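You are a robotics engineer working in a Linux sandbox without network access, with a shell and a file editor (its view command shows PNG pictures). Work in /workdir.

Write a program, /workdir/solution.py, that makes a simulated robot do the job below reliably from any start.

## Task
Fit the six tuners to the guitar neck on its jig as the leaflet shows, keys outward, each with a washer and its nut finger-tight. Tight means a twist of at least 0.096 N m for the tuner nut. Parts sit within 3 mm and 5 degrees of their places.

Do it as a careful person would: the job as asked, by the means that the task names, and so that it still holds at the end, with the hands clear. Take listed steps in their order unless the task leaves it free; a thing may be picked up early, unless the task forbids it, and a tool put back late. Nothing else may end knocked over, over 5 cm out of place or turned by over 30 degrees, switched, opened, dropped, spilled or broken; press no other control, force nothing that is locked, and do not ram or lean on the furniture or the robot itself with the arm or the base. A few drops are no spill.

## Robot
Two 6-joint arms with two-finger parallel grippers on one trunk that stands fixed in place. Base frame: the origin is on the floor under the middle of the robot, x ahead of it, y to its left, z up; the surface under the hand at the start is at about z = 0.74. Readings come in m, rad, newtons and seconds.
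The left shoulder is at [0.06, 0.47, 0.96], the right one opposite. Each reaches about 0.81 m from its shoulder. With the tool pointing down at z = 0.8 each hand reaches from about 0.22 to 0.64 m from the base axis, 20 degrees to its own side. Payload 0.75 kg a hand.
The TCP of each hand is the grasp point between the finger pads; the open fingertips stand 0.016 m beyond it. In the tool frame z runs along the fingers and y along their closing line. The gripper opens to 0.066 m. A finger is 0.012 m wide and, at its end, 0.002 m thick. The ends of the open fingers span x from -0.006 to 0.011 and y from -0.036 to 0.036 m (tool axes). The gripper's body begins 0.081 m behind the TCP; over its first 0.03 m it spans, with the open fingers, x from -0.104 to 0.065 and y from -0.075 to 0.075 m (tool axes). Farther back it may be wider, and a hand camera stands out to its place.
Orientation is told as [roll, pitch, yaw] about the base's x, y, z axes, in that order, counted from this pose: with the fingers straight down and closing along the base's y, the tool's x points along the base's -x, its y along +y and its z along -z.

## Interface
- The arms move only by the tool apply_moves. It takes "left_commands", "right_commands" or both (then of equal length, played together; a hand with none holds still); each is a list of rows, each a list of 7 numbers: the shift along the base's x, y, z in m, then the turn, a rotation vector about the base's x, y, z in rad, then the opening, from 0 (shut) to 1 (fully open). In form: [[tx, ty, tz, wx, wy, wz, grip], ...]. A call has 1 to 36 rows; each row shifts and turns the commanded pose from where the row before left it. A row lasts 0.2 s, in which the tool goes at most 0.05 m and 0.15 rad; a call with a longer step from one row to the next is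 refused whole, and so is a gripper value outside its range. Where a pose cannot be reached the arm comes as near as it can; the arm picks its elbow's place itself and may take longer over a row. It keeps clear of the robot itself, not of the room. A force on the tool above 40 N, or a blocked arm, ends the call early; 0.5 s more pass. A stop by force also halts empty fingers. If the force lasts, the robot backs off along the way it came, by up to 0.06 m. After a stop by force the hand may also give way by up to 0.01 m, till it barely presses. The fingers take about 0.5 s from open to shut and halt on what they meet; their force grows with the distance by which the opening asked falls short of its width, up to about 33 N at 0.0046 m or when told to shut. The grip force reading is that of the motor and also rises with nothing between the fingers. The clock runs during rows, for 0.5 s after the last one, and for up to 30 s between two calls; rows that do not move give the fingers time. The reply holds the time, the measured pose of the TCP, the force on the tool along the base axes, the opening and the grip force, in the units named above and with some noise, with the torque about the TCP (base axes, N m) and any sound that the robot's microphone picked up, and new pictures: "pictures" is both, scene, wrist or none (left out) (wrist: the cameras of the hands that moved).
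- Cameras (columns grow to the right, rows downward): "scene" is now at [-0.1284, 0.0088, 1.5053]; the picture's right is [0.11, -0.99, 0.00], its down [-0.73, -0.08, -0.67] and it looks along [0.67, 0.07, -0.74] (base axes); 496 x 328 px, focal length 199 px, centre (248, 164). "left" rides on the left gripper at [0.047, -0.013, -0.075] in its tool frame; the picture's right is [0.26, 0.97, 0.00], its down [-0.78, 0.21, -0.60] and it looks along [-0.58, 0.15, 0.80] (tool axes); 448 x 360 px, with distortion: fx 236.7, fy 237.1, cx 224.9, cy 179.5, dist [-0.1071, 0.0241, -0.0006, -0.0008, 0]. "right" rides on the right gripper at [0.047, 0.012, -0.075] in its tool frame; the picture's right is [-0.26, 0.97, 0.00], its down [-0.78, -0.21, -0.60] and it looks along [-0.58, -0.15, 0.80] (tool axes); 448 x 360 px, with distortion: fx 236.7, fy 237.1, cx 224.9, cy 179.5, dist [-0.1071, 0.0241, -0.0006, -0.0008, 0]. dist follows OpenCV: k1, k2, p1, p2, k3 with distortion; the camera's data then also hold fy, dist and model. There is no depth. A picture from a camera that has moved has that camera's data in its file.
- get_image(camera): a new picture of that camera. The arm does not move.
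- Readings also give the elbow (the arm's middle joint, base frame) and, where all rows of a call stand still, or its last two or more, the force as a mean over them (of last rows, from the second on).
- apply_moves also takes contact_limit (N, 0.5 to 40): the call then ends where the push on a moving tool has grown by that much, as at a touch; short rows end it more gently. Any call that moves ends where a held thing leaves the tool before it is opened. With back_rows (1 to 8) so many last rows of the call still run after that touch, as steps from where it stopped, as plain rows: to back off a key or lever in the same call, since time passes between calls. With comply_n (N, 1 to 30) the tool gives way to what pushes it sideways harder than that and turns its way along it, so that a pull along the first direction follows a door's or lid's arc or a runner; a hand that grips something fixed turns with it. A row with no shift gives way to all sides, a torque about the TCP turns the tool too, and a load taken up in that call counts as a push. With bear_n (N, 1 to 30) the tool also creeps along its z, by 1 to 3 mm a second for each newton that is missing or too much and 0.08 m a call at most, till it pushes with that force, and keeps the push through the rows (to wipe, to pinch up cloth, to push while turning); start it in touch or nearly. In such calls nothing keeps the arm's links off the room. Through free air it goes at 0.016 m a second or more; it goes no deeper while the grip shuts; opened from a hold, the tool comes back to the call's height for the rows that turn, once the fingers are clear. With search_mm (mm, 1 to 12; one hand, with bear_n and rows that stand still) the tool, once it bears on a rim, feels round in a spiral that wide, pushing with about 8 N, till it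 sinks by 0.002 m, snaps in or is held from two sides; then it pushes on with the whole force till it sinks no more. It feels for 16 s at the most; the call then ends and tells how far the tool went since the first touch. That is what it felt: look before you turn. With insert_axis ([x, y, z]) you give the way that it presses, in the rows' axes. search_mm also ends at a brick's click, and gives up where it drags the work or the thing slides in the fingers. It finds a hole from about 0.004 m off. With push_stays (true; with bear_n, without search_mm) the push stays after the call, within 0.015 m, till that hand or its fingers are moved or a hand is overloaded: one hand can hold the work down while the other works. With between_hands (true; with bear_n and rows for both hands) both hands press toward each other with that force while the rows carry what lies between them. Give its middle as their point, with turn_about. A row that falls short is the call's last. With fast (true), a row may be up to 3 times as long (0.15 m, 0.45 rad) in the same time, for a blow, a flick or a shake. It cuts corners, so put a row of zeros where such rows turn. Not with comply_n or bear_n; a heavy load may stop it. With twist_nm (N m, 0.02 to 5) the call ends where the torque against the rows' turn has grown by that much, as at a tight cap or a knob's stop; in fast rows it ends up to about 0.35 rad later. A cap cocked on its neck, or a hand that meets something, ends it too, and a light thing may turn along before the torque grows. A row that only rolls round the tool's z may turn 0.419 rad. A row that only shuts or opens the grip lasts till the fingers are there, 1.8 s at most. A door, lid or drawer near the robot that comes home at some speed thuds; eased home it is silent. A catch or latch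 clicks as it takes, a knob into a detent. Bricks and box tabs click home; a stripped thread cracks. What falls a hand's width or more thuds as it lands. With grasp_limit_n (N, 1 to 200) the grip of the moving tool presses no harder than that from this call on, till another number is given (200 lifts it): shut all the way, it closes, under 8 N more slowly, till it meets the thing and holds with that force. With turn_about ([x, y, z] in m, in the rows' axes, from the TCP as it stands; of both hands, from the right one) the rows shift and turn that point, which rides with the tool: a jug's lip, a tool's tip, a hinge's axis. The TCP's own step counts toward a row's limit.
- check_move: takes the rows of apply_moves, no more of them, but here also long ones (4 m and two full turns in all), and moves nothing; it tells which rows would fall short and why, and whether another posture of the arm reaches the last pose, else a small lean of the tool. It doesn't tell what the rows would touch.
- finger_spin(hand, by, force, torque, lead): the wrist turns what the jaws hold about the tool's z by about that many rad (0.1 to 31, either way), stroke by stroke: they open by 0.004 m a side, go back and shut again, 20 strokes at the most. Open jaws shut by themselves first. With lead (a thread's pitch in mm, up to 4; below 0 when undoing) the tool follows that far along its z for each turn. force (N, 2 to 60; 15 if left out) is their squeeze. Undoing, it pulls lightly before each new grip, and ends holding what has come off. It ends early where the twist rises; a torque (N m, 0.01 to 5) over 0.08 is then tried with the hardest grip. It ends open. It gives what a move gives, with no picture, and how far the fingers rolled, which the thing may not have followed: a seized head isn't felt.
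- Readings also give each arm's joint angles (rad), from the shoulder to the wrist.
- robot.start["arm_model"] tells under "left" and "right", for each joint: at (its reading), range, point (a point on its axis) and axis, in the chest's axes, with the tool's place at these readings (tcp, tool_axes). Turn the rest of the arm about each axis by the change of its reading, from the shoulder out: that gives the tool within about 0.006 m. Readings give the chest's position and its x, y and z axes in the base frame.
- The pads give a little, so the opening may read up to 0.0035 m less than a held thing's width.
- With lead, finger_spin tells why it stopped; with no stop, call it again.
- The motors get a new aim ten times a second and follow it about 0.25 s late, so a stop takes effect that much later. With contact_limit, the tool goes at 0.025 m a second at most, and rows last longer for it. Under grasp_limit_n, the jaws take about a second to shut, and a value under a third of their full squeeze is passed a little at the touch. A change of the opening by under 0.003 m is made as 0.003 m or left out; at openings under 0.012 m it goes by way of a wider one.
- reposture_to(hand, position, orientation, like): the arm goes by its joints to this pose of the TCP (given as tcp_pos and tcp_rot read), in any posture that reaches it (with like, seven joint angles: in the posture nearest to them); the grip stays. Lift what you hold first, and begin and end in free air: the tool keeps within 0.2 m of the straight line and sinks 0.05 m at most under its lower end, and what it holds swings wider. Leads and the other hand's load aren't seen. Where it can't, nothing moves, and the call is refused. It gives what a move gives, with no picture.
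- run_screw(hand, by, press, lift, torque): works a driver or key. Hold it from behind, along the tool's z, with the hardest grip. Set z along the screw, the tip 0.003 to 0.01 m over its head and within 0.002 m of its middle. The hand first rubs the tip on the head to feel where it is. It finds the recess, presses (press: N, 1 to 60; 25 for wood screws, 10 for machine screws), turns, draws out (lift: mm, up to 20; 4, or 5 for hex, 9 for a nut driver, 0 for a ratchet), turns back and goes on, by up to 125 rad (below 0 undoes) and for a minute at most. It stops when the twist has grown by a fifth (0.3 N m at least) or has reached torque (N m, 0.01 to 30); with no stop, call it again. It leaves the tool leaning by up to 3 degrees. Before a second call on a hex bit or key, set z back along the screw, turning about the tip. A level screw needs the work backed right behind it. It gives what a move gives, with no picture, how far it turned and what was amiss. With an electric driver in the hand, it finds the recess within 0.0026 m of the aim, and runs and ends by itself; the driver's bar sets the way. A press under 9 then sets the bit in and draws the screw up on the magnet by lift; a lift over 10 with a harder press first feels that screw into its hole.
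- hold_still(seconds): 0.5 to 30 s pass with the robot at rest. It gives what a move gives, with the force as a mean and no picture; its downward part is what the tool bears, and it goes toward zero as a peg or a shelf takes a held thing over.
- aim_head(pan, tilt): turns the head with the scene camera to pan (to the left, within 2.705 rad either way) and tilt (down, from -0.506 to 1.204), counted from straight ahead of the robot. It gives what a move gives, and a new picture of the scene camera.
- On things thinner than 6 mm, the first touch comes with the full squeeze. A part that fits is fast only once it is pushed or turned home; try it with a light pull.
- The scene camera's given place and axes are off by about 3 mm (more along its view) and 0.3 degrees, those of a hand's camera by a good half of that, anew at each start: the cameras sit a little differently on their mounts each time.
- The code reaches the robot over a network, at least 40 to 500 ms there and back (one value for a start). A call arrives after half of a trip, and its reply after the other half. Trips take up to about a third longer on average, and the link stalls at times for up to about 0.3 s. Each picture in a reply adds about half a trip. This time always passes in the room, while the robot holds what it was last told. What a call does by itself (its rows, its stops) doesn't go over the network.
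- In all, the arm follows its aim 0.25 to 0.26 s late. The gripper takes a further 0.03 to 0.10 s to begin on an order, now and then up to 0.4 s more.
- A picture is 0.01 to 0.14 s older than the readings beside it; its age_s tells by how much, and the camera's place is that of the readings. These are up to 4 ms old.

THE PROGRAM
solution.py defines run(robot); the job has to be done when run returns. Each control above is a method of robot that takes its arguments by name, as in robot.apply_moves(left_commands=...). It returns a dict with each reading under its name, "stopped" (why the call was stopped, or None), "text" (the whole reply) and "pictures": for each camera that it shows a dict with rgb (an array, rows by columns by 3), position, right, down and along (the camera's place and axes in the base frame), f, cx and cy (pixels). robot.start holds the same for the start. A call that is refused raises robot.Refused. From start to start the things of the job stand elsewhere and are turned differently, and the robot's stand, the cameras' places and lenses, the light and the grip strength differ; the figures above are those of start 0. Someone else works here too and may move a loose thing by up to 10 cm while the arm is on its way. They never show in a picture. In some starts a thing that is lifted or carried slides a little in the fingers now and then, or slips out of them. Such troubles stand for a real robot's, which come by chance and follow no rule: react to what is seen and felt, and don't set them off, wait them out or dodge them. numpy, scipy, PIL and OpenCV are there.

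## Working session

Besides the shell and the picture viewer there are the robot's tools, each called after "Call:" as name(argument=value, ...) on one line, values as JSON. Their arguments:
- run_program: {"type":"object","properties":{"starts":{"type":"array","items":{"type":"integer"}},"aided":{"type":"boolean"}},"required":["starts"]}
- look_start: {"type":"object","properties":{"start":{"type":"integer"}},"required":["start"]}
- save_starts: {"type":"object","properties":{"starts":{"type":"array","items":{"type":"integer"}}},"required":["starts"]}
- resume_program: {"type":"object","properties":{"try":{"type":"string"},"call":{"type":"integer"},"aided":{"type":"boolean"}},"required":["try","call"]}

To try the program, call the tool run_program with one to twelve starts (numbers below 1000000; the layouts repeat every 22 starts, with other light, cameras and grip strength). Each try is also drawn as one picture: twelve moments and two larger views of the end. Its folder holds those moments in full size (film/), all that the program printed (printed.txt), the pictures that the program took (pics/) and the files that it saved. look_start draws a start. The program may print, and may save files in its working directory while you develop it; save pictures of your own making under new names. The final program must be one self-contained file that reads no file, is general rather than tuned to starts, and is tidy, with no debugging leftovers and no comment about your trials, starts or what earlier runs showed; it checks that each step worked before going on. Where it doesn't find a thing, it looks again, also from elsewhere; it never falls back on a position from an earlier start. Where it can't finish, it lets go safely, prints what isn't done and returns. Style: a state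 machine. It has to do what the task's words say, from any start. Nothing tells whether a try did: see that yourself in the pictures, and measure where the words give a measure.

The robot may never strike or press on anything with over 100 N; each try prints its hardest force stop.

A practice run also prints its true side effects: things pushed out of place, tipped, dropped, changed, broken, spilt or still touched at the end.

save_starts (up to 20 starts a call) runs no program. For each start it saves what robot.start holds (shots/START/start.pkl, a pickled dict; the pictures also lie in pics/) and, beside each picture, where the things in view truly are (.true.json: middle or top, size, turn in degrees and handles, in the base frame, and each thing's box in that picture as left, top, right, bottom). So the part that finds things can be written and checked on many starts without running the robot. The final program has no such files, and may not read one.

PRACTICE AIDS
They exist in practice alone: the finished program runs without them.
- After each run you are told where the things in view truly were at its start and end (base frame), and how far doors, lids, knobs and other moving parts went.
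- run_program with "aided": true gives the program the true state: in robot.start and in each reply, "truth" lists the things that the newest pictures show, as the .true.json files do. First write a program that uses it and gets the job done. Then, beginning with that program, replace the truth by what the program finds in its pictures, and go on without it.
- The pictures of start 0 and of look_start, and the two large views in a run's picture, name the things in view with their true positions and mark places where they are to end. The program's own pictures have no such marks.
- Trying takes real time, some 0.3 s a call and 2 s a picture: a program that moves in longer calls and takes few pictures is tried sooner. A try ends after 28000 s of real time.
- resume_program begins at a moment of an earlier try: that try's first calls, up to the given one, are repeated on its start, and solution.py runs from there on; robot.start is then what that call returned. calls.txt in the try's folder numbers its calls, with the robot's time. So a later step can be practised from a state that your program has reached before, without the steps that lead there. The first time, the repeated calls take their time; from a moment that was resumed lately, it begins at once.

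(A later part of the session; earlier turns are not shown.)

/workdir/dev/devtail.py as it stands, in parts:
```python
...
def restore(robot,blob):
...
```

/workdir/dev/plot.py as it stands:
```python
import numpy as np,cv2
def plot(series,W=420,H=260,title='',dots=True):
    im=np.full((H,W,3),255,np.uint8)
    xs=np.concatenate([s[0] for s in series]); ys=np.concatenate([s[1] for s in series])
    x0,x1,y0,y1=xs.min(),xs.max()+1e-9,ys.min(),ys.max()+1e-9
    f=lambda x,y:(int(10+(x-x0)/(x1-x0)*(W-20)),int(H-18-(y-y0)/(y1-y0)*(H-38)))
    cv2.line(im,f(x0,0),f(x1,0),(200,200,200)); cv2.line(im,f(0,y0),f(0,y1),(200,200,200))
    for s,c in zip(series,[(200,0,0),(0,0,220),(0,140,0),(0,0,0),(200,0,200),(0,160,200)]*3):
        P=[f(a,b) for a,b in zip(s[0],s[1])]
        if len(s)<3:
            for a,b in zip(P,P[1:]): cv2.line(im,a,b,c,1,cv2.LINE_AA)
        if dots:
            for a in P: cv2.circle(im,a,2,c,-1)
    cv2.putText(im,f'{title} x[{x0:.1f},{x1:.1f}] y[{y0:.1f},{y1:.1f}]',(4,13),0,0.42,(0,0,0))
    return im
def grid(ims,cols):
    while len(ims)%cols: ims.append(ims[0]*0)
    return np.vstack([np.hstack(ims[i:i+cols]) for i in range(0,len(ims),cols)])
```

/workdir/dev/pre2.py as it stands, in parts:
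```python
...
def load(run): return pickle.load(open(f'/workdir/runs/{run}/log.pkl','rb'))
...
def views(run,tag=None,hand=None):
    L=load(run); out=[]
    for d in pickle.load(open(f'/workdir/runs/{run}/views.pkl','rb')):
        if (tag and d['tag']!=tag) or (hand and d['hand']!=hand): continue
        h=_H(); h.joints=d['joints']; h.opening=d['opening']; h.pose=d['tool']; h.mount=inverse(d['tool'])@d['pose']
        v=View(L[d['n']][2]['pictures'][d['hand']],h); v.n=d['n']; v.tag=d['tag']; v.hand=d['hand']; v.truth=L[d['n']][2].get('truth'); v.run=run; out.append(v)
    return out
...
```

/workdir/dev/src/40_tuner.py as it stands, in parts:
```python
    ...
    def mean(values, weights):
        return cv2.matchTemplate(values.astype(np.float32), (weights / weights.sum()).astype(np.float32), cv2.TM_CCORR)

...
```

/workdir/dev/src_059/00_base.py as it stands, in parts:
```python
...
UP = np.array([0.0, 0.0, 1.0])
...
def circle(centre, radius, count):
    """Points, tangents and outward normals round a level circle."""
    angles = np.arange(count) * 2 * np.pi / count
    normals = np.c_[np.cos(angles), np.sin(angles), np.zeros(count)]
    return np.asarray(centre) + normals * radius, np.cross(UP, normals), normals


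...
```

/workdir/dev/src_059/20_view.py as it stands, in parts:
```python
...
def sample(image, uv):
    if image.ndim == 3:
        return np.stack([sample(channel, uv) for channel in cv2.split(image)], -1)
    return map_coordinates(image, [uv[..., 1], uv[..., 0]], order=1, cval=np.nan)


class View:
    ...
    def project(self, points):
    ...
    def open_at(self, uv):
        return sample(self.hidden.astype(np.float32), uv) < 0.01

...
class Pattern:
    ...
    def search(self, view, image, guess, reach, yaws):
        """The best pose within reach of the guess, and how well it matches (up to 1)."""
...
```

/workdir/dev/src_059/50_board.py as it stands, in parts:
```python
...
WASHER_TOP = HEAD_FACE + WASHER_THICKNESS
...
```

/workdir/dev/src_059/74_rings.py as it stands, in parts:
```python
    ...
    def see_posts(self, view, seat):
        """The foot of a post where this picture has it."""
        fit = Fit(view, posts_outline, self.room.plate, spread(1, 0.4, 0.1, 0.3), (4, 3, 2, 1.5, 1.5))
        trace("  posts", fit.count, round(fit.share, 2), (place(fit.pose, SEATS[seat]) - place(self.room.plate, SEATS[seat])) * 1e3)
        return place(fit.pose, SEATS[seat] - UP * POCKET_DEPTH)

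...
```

View /workdir/v/a.png

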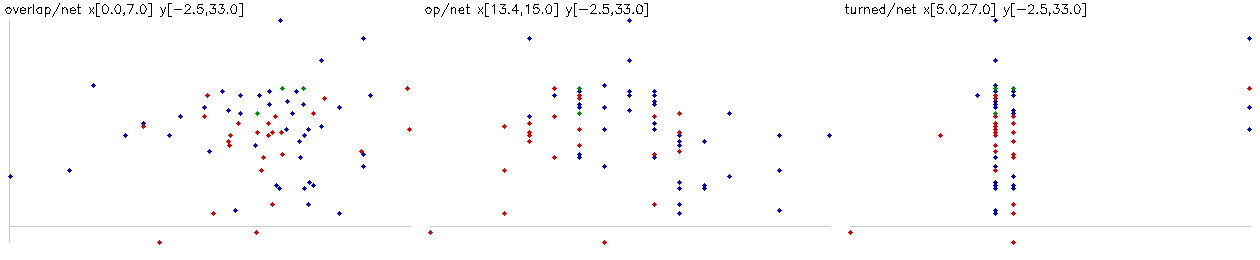

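```bash
cd /workdir/dev; cat > t12.py <<'E'
exec(open('pre2.py').read())
exec(open('devtail.py').read().split("RESUMES=[]")[0]); trace=lambda *a:None
class _R: n=0; log=[]
def grey_share(view,foot):
    inner, outer = (view.project(circle(foot + UP * WASHER_TOP, radius, 36)[0]) for radius in (0.0074, 0.012))
    inner, outer = (sample(view.red - view.blue, uv[view.open_at(uv)]) for uv in (inner, outer))
    return np.mean(inner < 0.4*np.nanmedian(outer))
S={'check_washer':[],'loose':[],'low':[]}
for run in [r.split('/')[-1] for r in sorted(glob.glob('/workdir/runs/059_start*'))]+['057_start22','057_start23','057_start24','057_start27','057_start31']:
    for v in views(run):
        if v.tag not in ('check_washer','check_nut'): continue
        job,_=restore(_R(),open('/workdir/runs/%s/ck/%d.pkl'%(run,v.n-1),'rb').read())
        foot=job.see_posts(v,job.seat)
        S[v.tag if v.tag=='check_washer' else 'loose' if job.nut_top>0.038 else 'low'].append((round(grey_share(v,foot),2),run[-2:],v.n))
for k in S: print(k,len(S[k]),sorted(S[k])[:5],sorted(S[k])[-5:])
E
python3 t12.py; cd ..; for s in 69 73 77; do echo "#### $s"; grep -n "^plan nut\|^strokes\|^nut \|!!\|^== search\|found\|^== fetch\|^== take" runs/059_start$s/out.txt | cut -c1-150 | head -$([ $s = 69 ] && echo 22 || echo 8); done
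```

```text
check_washer 90 [(0.72, '81', 1112), (0.75, '81', 1054), (0.78, '69', 575), (0.78, '81', 1004), (0.81, '23', 457)] [(1.0, '80', 578), (1.0, '80', 649), (1.0, '80', 725), (1.0, '81', 894), (1.0, '81', 953)]
loose 92 [(0.14, '74', 1515), (0.17, '74', 1481), (0.19, '83', 1503), (0.25, '83', 1512), (0.25, '83', 1533)] [(0.64, '81', 1343), (0.64, '83', 910), (0.67, '83', 1433), (0.69, '70', 899), (0.69, '84', 1102)]
low 185 [(0.0, '66', 892), (0.0, '66', 1079), (0.0, '66', 1088), (0.0, '69', 1303), (0.0, '69', 1936)] [(0.5, '73', 859), (0.5, '74', 1223), (0.5, '74', 1232), (0.53, '84', 1269), (0.56, '27', 1234)]
#### 69
11:== search_tuners [32]
91:== search_tuners [209]
277:plan nut 5 right [ 593.64 -273.17] lean -12 yaws 31 40 cost 0.99 peg 
290:strokes right lean 0.0 from 250.00000000000003 span 309.99999999999994 cost 0.43 0.03
293:nut 69 0.96 [-0.54  0.17 38.99] -1 expected 40.2 [([0.468, -0.072, 0.789], 0)]
329:nut 53 0.82 [-0.28  0.02 34.14] 25 expected 34.0 [([0.468, -0.072, 0.783], 0)]
337:nut 54 0.83 [-0.26 -0.09 34.75] 12 expected 34.0 [([0.468, -0.072, 0.783], 0)]
341:plan nut 3 right [ 577.55 -303.12] lean -12 yaws 32 50 cost 1.18 peg 
354:strokes right lean -14.999999999999998 from 340.0 span 129.99999999999997 cost 0.88 0.03
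357:nut 66 0.92 [ 0.19 -1.05 42.02] 3 expected 40.2 [([0.468, -0.034, 0.789], 0)]
437:nut 55 0.85 [ 0.02 -0.11 34.41] 9 expected 34.1 [([0.468, -0.034, 0.783], 0)]
446:nut 54 0.83 [-0.2   0.08 34.24] 5 expected 34.1 [([0.468, -0.034, 0.783], 0)]
450:plan nut 4 right [ 607.84 -319.51] lean -12 yaws 31 40 cost 1.37 peg 
463:strokes right lean -22.0 from 335.0 span 129.99999999999997 cost 0.98 0.03
466:nut 66 0.92 [ 0.14  0.02 40.71] -1 expected 40.2 []
546:nut 47 0.71 [-0.03  0.05 34.17] -26 expected 34.0 [([0.518, -0.072, 0.783], 0)]
554:nut 55 0.83 [-0.11  0.11 34.4 ] 15 expected 34.0 [([0.518, -0.072, 0.783], 0)]
558:plan nut 1 right [ 637.97 -336.58] lean 22 yaws -149 200 cost 1.56 peg 
571:strokes left lean -34.0 from 245.00000000000003 span 129.99999999999997 cost 1.29 0.03
574:nut 45 0.69 [-0.1  -0.12 40.4 ] 3 expected 40.2 [([0.468, 0.004, 0.789], 0)]
654:nut 55 0.82 [ 0.15  0.17 34.89] 18 expected 34.1 []
664:nut 56 0.82 [-0.21 -0.23 34.6 ] -30 expected 34.0 []
#### 73
11:== search_tuners [32]
210:!! TROUBLE Lost a part slipped out of the fingers 497
214:== search_ring [501]
312:plan nut 3 right [ 486.46 -286.51] lean 12 yaws 54 180 cost 0.93 peg 
325:strokes right lean 0.0 from 275.0 span 249.99999999999997 cost 0.34 0.03
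328:nut 59 0.83 [ 0.07 -0.13 40.43] 4 expected 40.2 [([0.368, -0.034, 0.789], 0)]
372:nut 45 0.68 [-0.15 -0.14 35.55] 16 expected 34.0 [([0.368, -0.034, 0.783], 0)]
381:nut 47 0.73 [ 0.41  0.01 35.28] 3 expected 34.0 [([0.368, -0.034, 0.783], 0)]
#### 77
11:== search_tuners [32]
232:== take_tuner_out [438]
234:== fetch_tuner [440]
237:!! TROUBLE Trouble the hand met something 448
241:== search_tuners [450]
268:== search_tuners [498]
271:== fetch_tuner [502]
465:plan nut 5 right [ 505.77 -299.4 ] lean 12 yaws 61 160 cost 1.03 peg 
```

```bash
cd /workdir/dev; cat > stray.py <<'E'
# washers seen away from the posts after the first nut was planned
import pickle,sys,glob,re,numpy as np
for run in sorted(glob.glob('/workdir/runs/%s_start*'%sys.argv[1])):
    L=pickle.load(open(run+'/log.pkl','rb')); txt=open(run+'/out.txt').read()
    m=re.search(r'== plan_strokes \[(\d+)',txt)
    if not m: continue
    seen={}; nuts={}
    for n,e in enumerate(L):
        for x in e[2].get('truth') or []:
            if n>int(m.group(1)) and x['name']=='fibre washer' and (abs(x['centre'][2]-0.779)>0.0025 or x['tilt']>8): seen.setdefault(tuple(np.round(x['centre'],2)),n)
            if x['name']=='tuner nut' and x['centre'][2]>0.775 and x['centre'][2]<0.79: nuts[tuple(np.round(np.array(x['centre'][:2])/0.0125))]=x['centre'][2]
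    print(run[-11:],list(seen.items())[:4],sorted(nuts.values())[:3])
E
python3 stray.py 059 | sed 's/np.float64//g' | cut -c1-200; python3 stray.py 057 | sed 's/np.float64//g'| cut -c1-200; cd ..; sed -n '652,668p' runs/059_start69/out.txt | cut -c1-150; sed -n '203,222p' runs/059_start73/out.txt | cut -c1-170;  sed -n '222,275p' runs/059_start77/out.txt | cut -c1-170
```

```text
059_start66 [(((0.53), (-0.13), (0.73)), 819), (((0.5), (-0.08), (0.76)), 1015)] [0.781, 0.781, 0.783]
059_start69 [] [0.783, 0.783, 0.783]
059_start70 [] [0.783, 0.783, 0.783]
059_start73 [] [0.783, 0.783, 0.783]
059_start74 [] [0.783, 0.783, 0.783]
059_start77 [] [0.783, 0.783, 0.783]
059_start79 [] [0.783, 0.783, 0.783]
059_start80 [] [0.783, 0.783, 0.783]
059_start81 [(((0.47), (0.1), (0.78)), 1335), (((0.47), (0.07), (0.78)), 1335), (((0.47), (0.03), (0.78)), 1335)] [0.783, 0.783, 0.783]
059_start83 [] [0.783, 0.783, 0.783]
059_start84 [(((0.37), (0.0), (0.78)), 1080)] [0.783, 0.783, 0.783]
057_start22 [] [0.783, 0.783, 0.783]
057_start23 [(((0.47), (-0.03), (0.78)), 811), (((0.47), (-0.07), (0.78)), 811), (((0.52), (-0.03), (0.78)), 1027), (((0.52), (0.0), (0.78)), 1027)] [0.783, 0.783, 0.783]
057_start25 [] [0.783, 0.783, 0.783]
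057_start27 [] [0.783, 0.783, 0.783]
057_start28 [] [0.783, 0.783, 0.783]
057_start31 [] [0.783, 0.783, 0.783]
057_start32 [] [0.783, 0.783, 0.783]
057_start34 [(((0.44), (-0.03), (0.76)), 1111)] [0.781, 0.782, 0.783]
057_start38 [(((0.52), (-0.07), (0.78)), 1037)] [0.783, 0.783, 0.783]
== check_nut [1236]
  posts 92 0.53 [-0.01  0.72 -0.08]
nut 55 0.82 [ 0.15  0.17 34.89] 18 expected 34.1 []
== grip_nut [1238]
top 34.07 yaw 353 True 9 [-0.75  0.55 -1.31] op 13.6
== turn_nut [1247]
     turned 28 [-3.72  3.4  -5.62] op 4.6 0.12 []  trial
== grip_nut [1251]
top 33.99 yaw 325 True 2 [ 0.75 -0.11 -0.05] op 15.7
== leave_nut [1253]
== check_nut [1256]
  posts 90 0.65 [0.35 0.38 0.05]
nut 56 0.82 [-0.21 -0.23 34.6 ] -30 expected 34.0 []
== grip_nut [1258]
top 33.99 yaw 355 True 3 [ 0.34 -0.04  0.43] op 13.6
== turn_nut [1261]
     turned 29 [-2.38  1.49  0.08] op 14.3 0.23 [] RESISTED 
== place_ring [483]
in hand 38 0.9 [-1.38 -0.33 -0.58] [-8.08 -3.17  0.29] [([0.37, -0.074, 0.807], 14)]
  posts 68 0.57 [-0.01 -0.9  -0.2 ]
in hand 41 0.93 [-0.05 -0.04  0.06] [-2.79 -0.53  0.04] [([0.371, -0.075, 0.799], 15)]
  posts 65 0.6 [-0.25 -0.66 -0.04]
   [497] apply_moves stopped: stopped in row 1 (right hand): the held thing left the tool; the commanded pose is now the measured one
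   [497] ['stopped in row 1 (right hand): the held thing left the tool; the commanded pose is now the measured one']
!! TROUBLE Lost a part slipped out of the fingers 497
== recover [497]
== next_step [501]
== choose_ring [501]
== search_ring [501]
  posts 87 0.45 [-0.36 -0.5   0.19]
washer 21 121
plan washer 5 right [ 495.25 -218.62] lean -36 yaws 98 130 cost 0.35 peg 
== press_washer [505]
before [([0.369, -0.072, 0.783], 29)]
    down 6 [ 0.57 -0.34 -0.26] 2
== check_washer [521]
  posts 93 0.6 [-0.96 -0.88  0.34]
    down 0 [ 3.6   4.08 -3.  ] 0
== next_step [431]
== find_neck [431]
relocate 0.98 [10.27 -0.96  1.3 ] 0.9464152652540004
== check_tuners [434]
sits 84 0.82 [-0.45  0.19  0.  ] 0.84 [-0.5   0.25  0.  ] 0.84
sits 101 0.77 [ 0.41 -0.27 -0.1 ] 1.52 [ 0.5  -0.25 -0.  ] 1.52
sits 117 0.85 [-0.27  0.25 -0.13] 1.09 [-0.25  0.   -0.  ] 1.09
sits 49 0.46 [ 0.23 -0.13 -0.01] -0.43 [ 6.75 -0.28  0.  ] 1.0
sits 55 0.4 [-0.01 -0.31  0.05] 0.39 [-5.98  5.03 -0.  ] 1.13
== take_tuner_out [438]
post [-6.23  4.78 -0.  ] 1.127921223640442
== fetch_tuner [440]
plan right [371.75 -28.25] lean 12 az 100 cost 0.5 seat 3 spot [ 360.   -179.17]
   [448] apply_moves stopped: stopped in row 1 (right hand): the arm was blocked (hand on something outside); the commanded pose is now the measured one
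!! TROUBLE Trouble the hand met something 448
== recover [448]
== next_step [450]
== choose_tuner [450]
== search_tuners [450]
fallen []
fallen []
fallen []
fallen []
fallen []
fallen []
fallen []
fallen []
fallen []
fallen []
fallen []
fallen []
fallen []
fallen []
fallen []
fallen []
fallen []
fallen []
fallen []
fallen []
fallen []
fallen []
[]
== look_again [498]
== next_step [498]
== choose_tuner [498]
== search_tuners [498]
fallen [(63, 0.49, 0.6)]
fallen [(123, 0.88, 0.86), (122, 0.88, 0.87)]
== fetch_tuner [502]
plan right [367.02 -29.94] lean 0 az 100 cost 0.47 seat 3 spot [ 360.   -179.17]
== set_tuner_down [513]
    down 6 [1.84 0.8  2.3 ] 2
== choose_tuner [524]
```

```bash
cd /workdir/dev; cat lg.py | head -30; python3 lg.py 059_start77 440 452 right | cut -c1-200; sed -n '196,223p' ../runs/059_start77/out.txt | cut -c1-170
```

```text
from pre2 import *
import sys
run,a,b=sys.argv[1],int(sys.argv[2]),int(sys.argv[3]); hand=sys.argv[4] if len(sys.argv)>4 else 'right'; name=sys.argv[5] if len(sys.argv)>5 else None
L=load(run); base=len(open(f'/workdir/runs/{run}/calls.txt').read().strip().split('\n'))-(len(L)-1)
f=lambda v,d=1:' '.join('%.*f'%(d,x) for x in v)
for i in range(a,b+1):
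    if not 0<=i-base<len(L): continue
    n,k,o=L[i-base]
    if 'time' not in o or hand+'_tcp_pos' not in o or n=='get_image': print(i,n); continue
    rows=k.get(hand+'_commands'); p=np.array(o[hand+'_tcp_pos'])
    print(i,len(rows) if rows else n,f(np.sum(rows,0)[:3]*1e3) if rows else '','| p',f(p*1e3),'r',f(np.array(o[hand+'_tcp_rot'])/DEG),'op %.1f'%(o[hand+'_opening']*1e3),'F',f(o[hand+'_ft_force'],0),'|',*['%s t%s y%s'%(f(np.array(t['centre'])*1e3,0),t['tilt'],t['yaw']) for t in o.get('truth',[]) if name and name==t['name'][-len(name):] and norm(t['centre']-p)<0.04])
440 get_image
441 12 -6.5 -12.2 -2.0 | p 365.9 -43.7 815.3 r -0.6 10.0 -77.4 op 22.5 F 0 -2 3 |
442 4 3.4 0.4 -31.3 | p 381.3 -43.6 792.5 r 1.4 10.9 -78.8 op 23.5 F 4 -0 7 |
443 1 -14.8 1.1 -8.6 | p 382.2 -44.3 790.7 r 1.3 10.8 -78.8 op 24.5 F 7 -2 8 |
444 1 -14.1 1.5 -6.7 | p 382.5 -44.6 789.6 r 1.1 10.6 -78.9 op 25.3 F 13 2 9 |
445 1 -14.4 1.8 -5.6 | p 382.5 -45.0 788.5 r 1.0 10.5 -78.4 op 26.0 F 18 2 12 |
446 1 -10.1 4.7 7.6 | p 378.8 -44.5 794.6 r 0.5 10.4 -79.2 op 25.5 F 23 6 13 |
447 1 -10.3 1.5 -11.4 | p 380.1 -44.5 791.5 r 1.5 11.0 -79.8 op 26.5 F 32 9 16 |
448 1 -10.0 2.6 -2.4 | p 382.8 -44.5 790.8 r 2.2 11.3 -80.7 op 30.7 F -2 -2 0 |
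449 1 0.0 0.0 0.0 | p 381.7 -45.3 790.7 r 1.8 11.2 -80.8 op 42.5 F -2 -2 1 |
450 4 2.2 1.6 48.3 | p 380.0 -45.4 826.5 r 1.4 11.0 -80.4 op 42.5 F -1 -1 -5 |
451 7 9.0 -2.4 30.3 | p 390.9 -42.2 862.3 r 1.4 35.0 -105.0 op 66.0 F 7 10 -3 |
452 get_image
  neck 0.93 [ 0.35 -0.48 33.49] [-3.42 -0.83 -0.09] vs guess [-0.28 -0.24 -0.01] op 41.8 [2.1, -0.7, -0.6]
lag 0.9
  neck 0.91 [-0.91  0.05 33.43] [-3.29 -0.49 -0.2 ] vs guess [0.35 0.19 2.03] op 41.8 [-8.9, 4.6, -1.8]
lag 3.0
  neck 0.9 [-0.94  0.2  33.23] [-3.36 -0.25 -0.27] vs guess [-0.13  0.05  0.14] op 41.8 [-9.0, 4.5, -2.0]
lag 3.1
  neck 0.91 [-0.73  0.22 33.38] [-3.46 -0.22 -0.26] vs guess [ 0.21 -0.05  2.04] op 41.8 [-8.6, 6.7, -0.6]
lag 5.2
  neck 0.96 [ 0.92  0.14 33.23] [-3.51 -0.39 -0.09] vs guess [-0.    0.16 -0.55] op 41.8 [-9.6, 4.3, 0.2]
lag 4.6
  neck 0.97 [ 2.08  0.15 33.06] [-3.51 -0.23  0.02] vs guess [-0.41 -0.36 -0.62] op 41.8 [3.8, -4.0, -6.1]
lag 4.0
  neck 0.95 [ 1.26  0.31 33.1 ] [-3.5  -0.41 -0.06] vs guess [0.14 0.03 0.52] op 41.8 [9.1, -6.8, -8.0]
lag 4.5
  neck 0.95 [ 1.36  0.33 33.31] [-3.43 -0.82 -0.03] vs guess [-0.11  0.04 -0.89] op 41.8 [6.8, -3.9, 0.1]
lag 3.6
  neck 0.94 [ 1.24  0.33 33.32] [-3.51 -0.83 -0.03] vs guess [-0.08 -0.17 -0.46] op 41.8 [7.2, -4.0, -5.1]
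lag 3.2
  neck 0.96 [ 1.36  0.29 33.23] [-3.53 -1.35  0.  ] vs guess [ 0.34 -0.03 -1.4 ] op 41.8 [6.6, -2.0, 5.5]
lag 1.8
  neck 0.91 [-0.79  0.9  33.48] [-3.53 -0.81 -0.22] vs guess [0.27 0.43 1.29] op 41.8 [-7.0, 4.9, -0.1]
lag 3.0
  neck 0.91 [-0.8   0.76 33.49] [-3.37 -0.81 -0.24] vs guess [ 0.01 -0.15  0.27] op 41.8 [-7.8, 7.3, 0.1]
lag 3.3
  neck 0.94 [ 0.94  0.48 33.13] [-3.59 -0.55 -0.08] vs guess [ 0.09  0.   -0.23] op 41.8 [-8.3, 5.7, 2.8]
== set_neck_down [426]
    down 0 [ 3.6   4.08 -3.  ] 0
== next_step [431]
```

```bash
cd /workdir/dev; cat > t6.py <<'E'
import pickle,sys,numpy as np
for run,a,b in (('059_start81',1329,1340),('059_start84',1077,1083),('057_start23',1023,1030)):
  L=pickle.load(open('/workdir/runs/%s/log.pkl'%run,'rb')); print(run)
  for n in range(a,b):
    e=L[n]; t=e[2].get('truth') or []; k=e[1]; r=e[2]; h='left' if 'left_commands' in k else 'right'; rows=k.get(h+'_commands')
    print(n,len(rows) if rows else '',np.round(np.sum(rows,0)[:3]*1e3,1) if rows else '',r.get(h+'_tcp_pos'),r.get(h+'_opening'),r.get(h+'_ft_force'),[(x['centre'][2],x['tilt']) for x in t if x['name']=='fibre washer'][:3],[(x['centre'][2],x['tilt']) for x in t if x['name']=='guitar neck'])
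E
python3 t6.py | cut -c1-200
```

```text
059_start81
1329 1 [ 4.3 -1.6 -2.8] [0.4662, 0.0653, 0.8015] 0.0136 [-9.9, -11.6, 1.5] [(0.779, 0), (0.779, 0), (0.779, 0)] [(0.778, 0)]
1330 1 [-5.5  4.7  1.8] [0.4645, 0.0669, 0.8013] 0.0136 [1.2, -0.6, -1.1] [(0.779, 0), (0.779, 0), (0.779, 0)] [(0.778, 0)]
1331 1 [ 4.8 -6.   1.6] [0.465, 0.0641, 0.7985] 0.0136 [9.2, 12.4, -3.0] [(0.779, 0), (0.779, 0), (0.779, 0)] [(0.778, 0)]
1332 1 [-4.3  6.2 -1.4] [0.4648, 0.0642, 0.7994] 0.0136 [-12.3, -15.9, 0.1] [(0.779, 1), (0.779, 1), (0.78, 1)] [(0.778, 1)]
1333 1 [ 0.2  0.7 -2.6] [0.4652, 0.0657, 0.7988] 0.0136 [-15.2, -20.0, 1.7] [(0.779, 1), (0.779, 1), (0.779, 1)] [(0.778, 1)]
1334 1 [ 5.8 -3.4  4.3] [0.4653, 0.0657, 0.7993] 0.0136 [-15.9, -16.8, 0.9] [(0.779, 1), (0.779, 1), (0.78, 1)] [(0.778, 1)]
1335 1 [0.8 0.2 3.2] [0.4656, 0.0656, 0.8016] 0.0136 [-15.3, -17.0, -0.4] [(0.78, 2), (0.781, 2), (0.782, 2)] [(0.779, 2)]
1336 1 [-5.4  4.7 -1. ] [0.4658, 0.066, 0.8013] 0.0136 [-12.4, -15.8, -0.5] [(0.78, 2), (0.78, 2), (0.782, 2)] [(0.779, 2)]
1337 1 [-1.3 -1.   1.1] [0.466, 0.0663, 0.8011] 0.0136 [3.6, 2.5, -0.3] [(0.78, 2), (0.78, 2), (0.782, 2)] [(0.779, 2)]
1338 1 [-0.3 -0.2 -1.5] [0.4659, 0.0664, 0.7995] 0.0136 [8.5, 9.2, -0.8] [(0.779, 1), (0.779, 1), (0.78, 1)] [(0.778, 1)]
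1339 1 [0. 0. 0.] [0.4656, 0.0662, 0.7993] 0.0206 [-4.9, -7.3, -1.0] [(0.779, 0), (0.779, 0), (0.779, 0)] [(0.778, 0)]
059_start84
1077 1 [ 0.1  3.5 -6.4] [0.3603, 0.0009, 0.8093] 0.0137 [-5.6, -11.2, 1.9] [(0.779, 0), (0.779, 0), (0.779, 0)] [(0.778, 0)]
1078 1 [ 0.2  0.6 -1.4] [0.3604, 0.0015, 0.808] 0.0137 [-7.1, -11.0, 1.5] [(0.779, 0), (0.779, 0), (0.779, 0)] [(0.778, 0)]
1079 1 [ 0.9 -4.1 -0.6] [0.3601, 0.0011, 0.8051] 0.0137 [2.6, 4.7, 1.1] [(0.779, 0), (0.779, 0), (0.779, 0)] [(0.778, 0)]
1080 1 [ 1.8 -2.4 -8.2] [0.3616, 0.0002, 0.8019] 0.0137 [0.5, 1.4, 2.5] [(0.779, 0), (0.779, 0), (0.779, 0)] [(0.778, 0)]
1081 1 [-3.3  6.9  3.4] [0.3616, 0.0006, 0.8013] 0.0137 [-7.1, -12.1, 1.4] [(0.779, 0), (0.779, 0), (0.779, 0)] [(0.778, 0)]
1082 1 [-0.7  0.9  0.5] [0.3614, 0.001, 0.8017] 0.0137 [-6.5, -13.2, 1.6] [(0.779, 0), (0.779, 0), (0.779, 0)] [(0.778, 0)]
057_start23
1023 16 [ 3.3 -3.7 -1.6] [0.4681, -0.0332, 0.7995] 0.0301 [-12.7, -10.1, 2.8] [(0.779, 0), (0.779, 0), (0.779, 0)] [(0.778, 0)]
1024 1 [-6.4  3.3  3.3] [0.467, -0.0332, 0.7976] 0.0301 [8.6, 5.3, -1.2] [(0.779, 0), (0.779, 0), (0.779, 0)] [(0.778, 0)]
1025 1 [0. 0. 0.] [0.4662, -0.0322, 0.7954] 0.0138 [-1.1, -0.7, -0.2] [(0.779, 1), (0.78, 1), (0.78, 1)] [(0.778, 1)]
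1026 4 [0.6 0.1 4.2] [0.4675, -0.0323, 0.7957] 0.0134 [15.0, 13.9, -3.3] [(0.779, 1), (0.78, 1), (0.78, 1)] [(0.778, 1)]
1027 4 [ 1.9  1.5 -2.2] [0.4677, -0.0329, 0.7972] 0.0141 [-2.3, -5.5, -1.3] [(0.78, 4), (0.783, 4), (0.783, 4)] [(0.78, 4)]
1028 1 [0. 0. 0.] [0.4673, -0.034, 0.7969] 0.0301 [-3.4, -5.0, 1.0] [(0.779, 0), (0.779, 0), (0.779, 0)] [(0.778, 0)]
1029 3 [ 5.8 -3.5 24.5] [0.4673, -0.0331, 0.813] 0.0301 [1.3, 3.0, -5.3] [(0.779, 0), (0.779, 0), (0.779, 0)] [(0.778, 0)]
```

```bash
cd /workdir; grep -n "^truth\|^sits\|== check_tuner\|== align_neck\|== lower_neck\|== carry" runs/059_start77/out.txt | head -48 | cut -c1-130; sed -n '/== carry_neck/,/== lower_neck/p' runs/059_start77/out.txt | head -16 | cut -c1-170; cd dev; cat > t6.py <<'E'
import pickle,sys,numpy as np
L=pickle.load(open('/workdir/runs/059_start77/log.pkl','rb')); last=None
for n in range(250,430):
    t=L[n][2].get('truth') or []
    k=sorted((round(x['centre'][0],2),round(x['centre'][1],2),x['tilt']) for x in t if x['name']=='tuner' and x['tilt']>2)
    if k!=last: print(n,k,[(x['centre'],x['tilt']) for x in t if x['name']=='guitar neck'])
    last=k
E
python3 t6.py | head -20
```

```text
22:== check_tuner [66]
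23:truth [(0, [0.752, 0.795])]
24:sits 81 0.76 [-0.4  -0.   -0.12] 1.17 [-0.5  -0.25  0.  ] 1.17
25:sits 111 0.84 [-0.38 -0.17 -0.15] 1.11 [-0.75 -0.5   0.  ] 1.11
36:== check_tuner [99]
37:truth [(0, [0.752, 0.795])]
38:sits 86 0.7 [ 0.49  0.07 -0.08] 0.67 [-2.2  10.26 -0.01] 0.9
39:sits 88 0.64 [ 0.56 -0.02 -0.12] 0.85 [-5.52 -4.98  0.  ] 0.98
50:== check_tuner [130]
51:truth [(0, [0.752, 0.795])]
52:sits 88 0.7 [-0.26 -0.17 -0.21] 1.04 [-0.25  0.5  -0.  ] 1.04
53:sits 112 0.81 [-0.43 -0.04 -0.14] 0.68 [ 6.75  0.97 -0.  ] 0.9
64:== check_tuner [163]
65:truth [(0, [0.752, 0.795])]
66:sits 102 0.8 [-0.39 -0.29 -0.12] 1.09 [-0.5  0.  -0. ] 1.09
67:sits 122 0.89 [-0.47 -0.37 -0.17] 0.93 [-0.5  -0.75  0.  ] 0.93
78:== check_tuner [199]
79:truth [(0, [0.752, 0.795])]
80:sits 91 0.72 [ 0.63 -0.12 -0.1 ] 0.79 [-1.96 10.01 -0.01] 0.89
81:sits 88 0.64 [ 0.73  0.05 -0.12] 0.93 [-5.27 -4.73  0.  ] 1.03
92:== check_tuner [239]
93:truth [(0, [0.752, 0.795])]
94:sits 97 0.74 [ 0.16 -0.29 -0.08] 0.98 [-0.   -0.25 -0.  ] 0.98
95:sits 84 0.61 [ 0.33 -0.38 -0.08] 1.32 [0. 0. 0.] 1.32
99:== check_tuners [245]
100:sits 76 0.75 [-0.37 -0.26 -0.02] 0.91 [11.04 10.96 -0.  ] 0.92
101:sits 97 0.74 [ 0.28 -0.19 -0.08] 1.52 [ 0.25 -0.   -0.  ] 1.52
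102:sits 121 0.88 [-0.35  0.33 -0.15] 0.95 [-0.25  0.75  0.  ] 0.95
103:sits 66 0.61 [ 0.49 -0.17 -0.07] 1.65 [ 0.25 -0.   -0.  ] 1.65
104:sits 104 0.82 [-0.51  0.04 -0.12] 0.9 [-0.25  0.    0.  ] 0.9
105:sits 48 0.61 [ 0.16 -0.05 -0.02] 1.65 [0. 0. 0.] 1.65
112:== carry_neck [260]
115:== align_neck [266]
122:== lower_neck [300]
151:== align_neck [329]
157:== lower_neck [350]
186:== align_neck [379]
192:== lower_neck [397]
226:== check_tuners [434]
227:sits 84 0.82 [-0.45  0.19  0.  ] 0.84 [-0.5   0.25  0.  ] 0.84
228:sits 101 0.77 [ 0.41 -0.27 -0.1 ] 1.52 [ 0.5  -0.25 -0.  ] 1.52
229:sits 117 0.85 [-0.27  0.25 -0.13] 1.09 [-0.25  0.   -0.  ] 1.09
230:sits 49 0.46 [ 0.23 -0.13 -0.01] -0.43 [ 6.75 -0.28  0.  ] 1.0
231:sits 55 0.4 [-0.01 -0.31  0.05] 0.39 [-5.98  5.03 -0.  ] 1.13
294:== check_tuner [582]
295:truth [(0, [0.752, 0.795])]
296:sits 83 0.66 [ 0.53  0.51 -0.1 ] 0.81 [-7.98  4.54 -0.  ] 1.1
297:sits 81 0.59 [ 0.68  0.11 -0.13] 1.45 [0.25 0.25 0.  ] 1.45
== carry_neck [260]
  neck 0.9 [-173.97  -98.48  -13.33] [ 0.01  0.05 -7.63] vs guess [ 0.04 -0.09  1.71] op 46.5 [5.4, -7.5, -12.4]
plate 0.6544117647058824 [0.28 0.11 0.65] [ 0.02 -0.01 -0.17]
== align_neck [266]
  neck 0.93 [-7.98 -4.09 33.69] [ 4.52  0.36 -0.58] vs guess [ -2.03  -1.32 -22.42] op 46.0 [-9.9, 5.9, -3.2]
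  neck 0.92 [ 5.23  1.64 39.79] [ 0.08 -0.18  0.89] vs guess [ 0.09 -0.29 -0.51] op 46.0 [8.2, -5.4, -7.6]
  neck 0.83 [-2.86 -1.27 39.86] [ 0.25  0.42 -0.13] vs guess [-0.26  0.09  0.27] op 46.0 [1.6, -0.8, -11.2]
  neck 0.92 [ 1.33  0.85 38.43] [-1.09 -1.23 -0.97] vs guess [ 0.56  0.14 -0.39] op 46.0 [1.3, -2.0, -0.5]
  neck 0.88 [ 0.13 -0.57 36.53] [-1.51 -0.62 -0.83] vs guess [ 0.23 -0.02  4.89] op 46.0 [-8.6, 5.4, -2.9]
  neck 0.88 [ 2.49  1.11 48.34] [-3.39 -1.25 -0.04] vs guess [ 3.62  0.75 21.64] op 42.0 [4.1, -3.9, -4.0]
== lower_neck [300]
== carry_neck [601]
  neck 0.99 [-164.01  -98.09  -15.44] [ 0.23  0.64 -6.84] vs guess [ 0.21 -0.32  2.47] op 46.2 [0.7, -2.9, -12.6]
plate 0.625 [0.34 0.22 0.69] [ 0.02 -0.01 -0.15]
== align_neck [607]
  neck 0.98 [-1.96 -3.51 54.82] [-0.78 -0.35  0.16] vs guess [-2.25 -2.3   0.19] op 46.2 [-9.0, 6.7, -4.2]
250 [] [([0.245, 0.094, 0.754], 0)]
266 [(0.36, -0.03, 13), (0.37, -0.07, 35), (0.44, -0.07, 14)] [([0.387, 0.191, 0.829], 5)]
268 [(0.36, -0.07, 14), (0.36, -0.03, 13)] [([0.395, 0.198, 0.818], 0)]
279 [(0.35, -0.03, 10), (0.36, -0.07, 14)] [([0.395, 0.197, 0.804], 2)]
280 [(0.36, -0.07, 14), (0.36, -0.03, 13)] [([0.395, 0.196, 0.805], 2)]
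284 [(0.36, -0.07, 14), (0.36, -0.03, 15)] [([0.399, 0.194, 0.801], 3)]
285 [(0.36, -0.07, 14), (0.36, -0.03, 25), (0.36, 0.0, 12)] [([0.403, 0.194, 0.801], 3)]
286 [(0.36, -0.07, 14), (0.36, -0.03, 26), (0.36, 0.0, 12)] [([0.403, 0.194, 0.8], 4)]
288 [(0.36, -0.07, 14), (0.36, -0.03, 25), (0.36, 0.0, 13)] [([0.402, 0.194, 0.801], 8)]
289 [(0.35, 0.0, 5), (0.36, -0.03, 13)] [([0.396, 0.196, 0.796], 4)]
290 [(0.36, -0.03, 13), (0.43, 0.0, 5)] [([0.394, 0.196, 0.797], 4)]
291 [(0.35, 0.0, 10), (0.36, -0.03, 13), (0.42, 0.0, 23)] [([0.386, 0.196, 0.797], 4)]
292 [(0.35, 0.0, 13), (0.36, -0.03, 14), (0.42, 0.0, 26)] [([0.385, 0.196, 0.796], 4)]
293 [(0.36, -0.03, 13), (0.43, 0.0, 13)] [([0.392, 0.197, 0.797], 4)]
329 [(0.36, -0.03, 13)] [([0.392, 0.198, 0.814], 4)]
340 [(0.36, -0.03, 14)] [([0.393, 0.195, 0.805], 2)]
341 [(0.36, -0.03, 13)] [([0.392, 0.198, 0.805], 1)]
351 [(0.36, -0.03, 14)] [([0.394, 0.196, 0.798], 3)]
355 [(0.36, -0.03, 15)] [([0.394, 0.195, 0.796], 4)]
367 [(0.36, -0.03, 14)] [([0.394, 0.195, 0.796], 4)]
```

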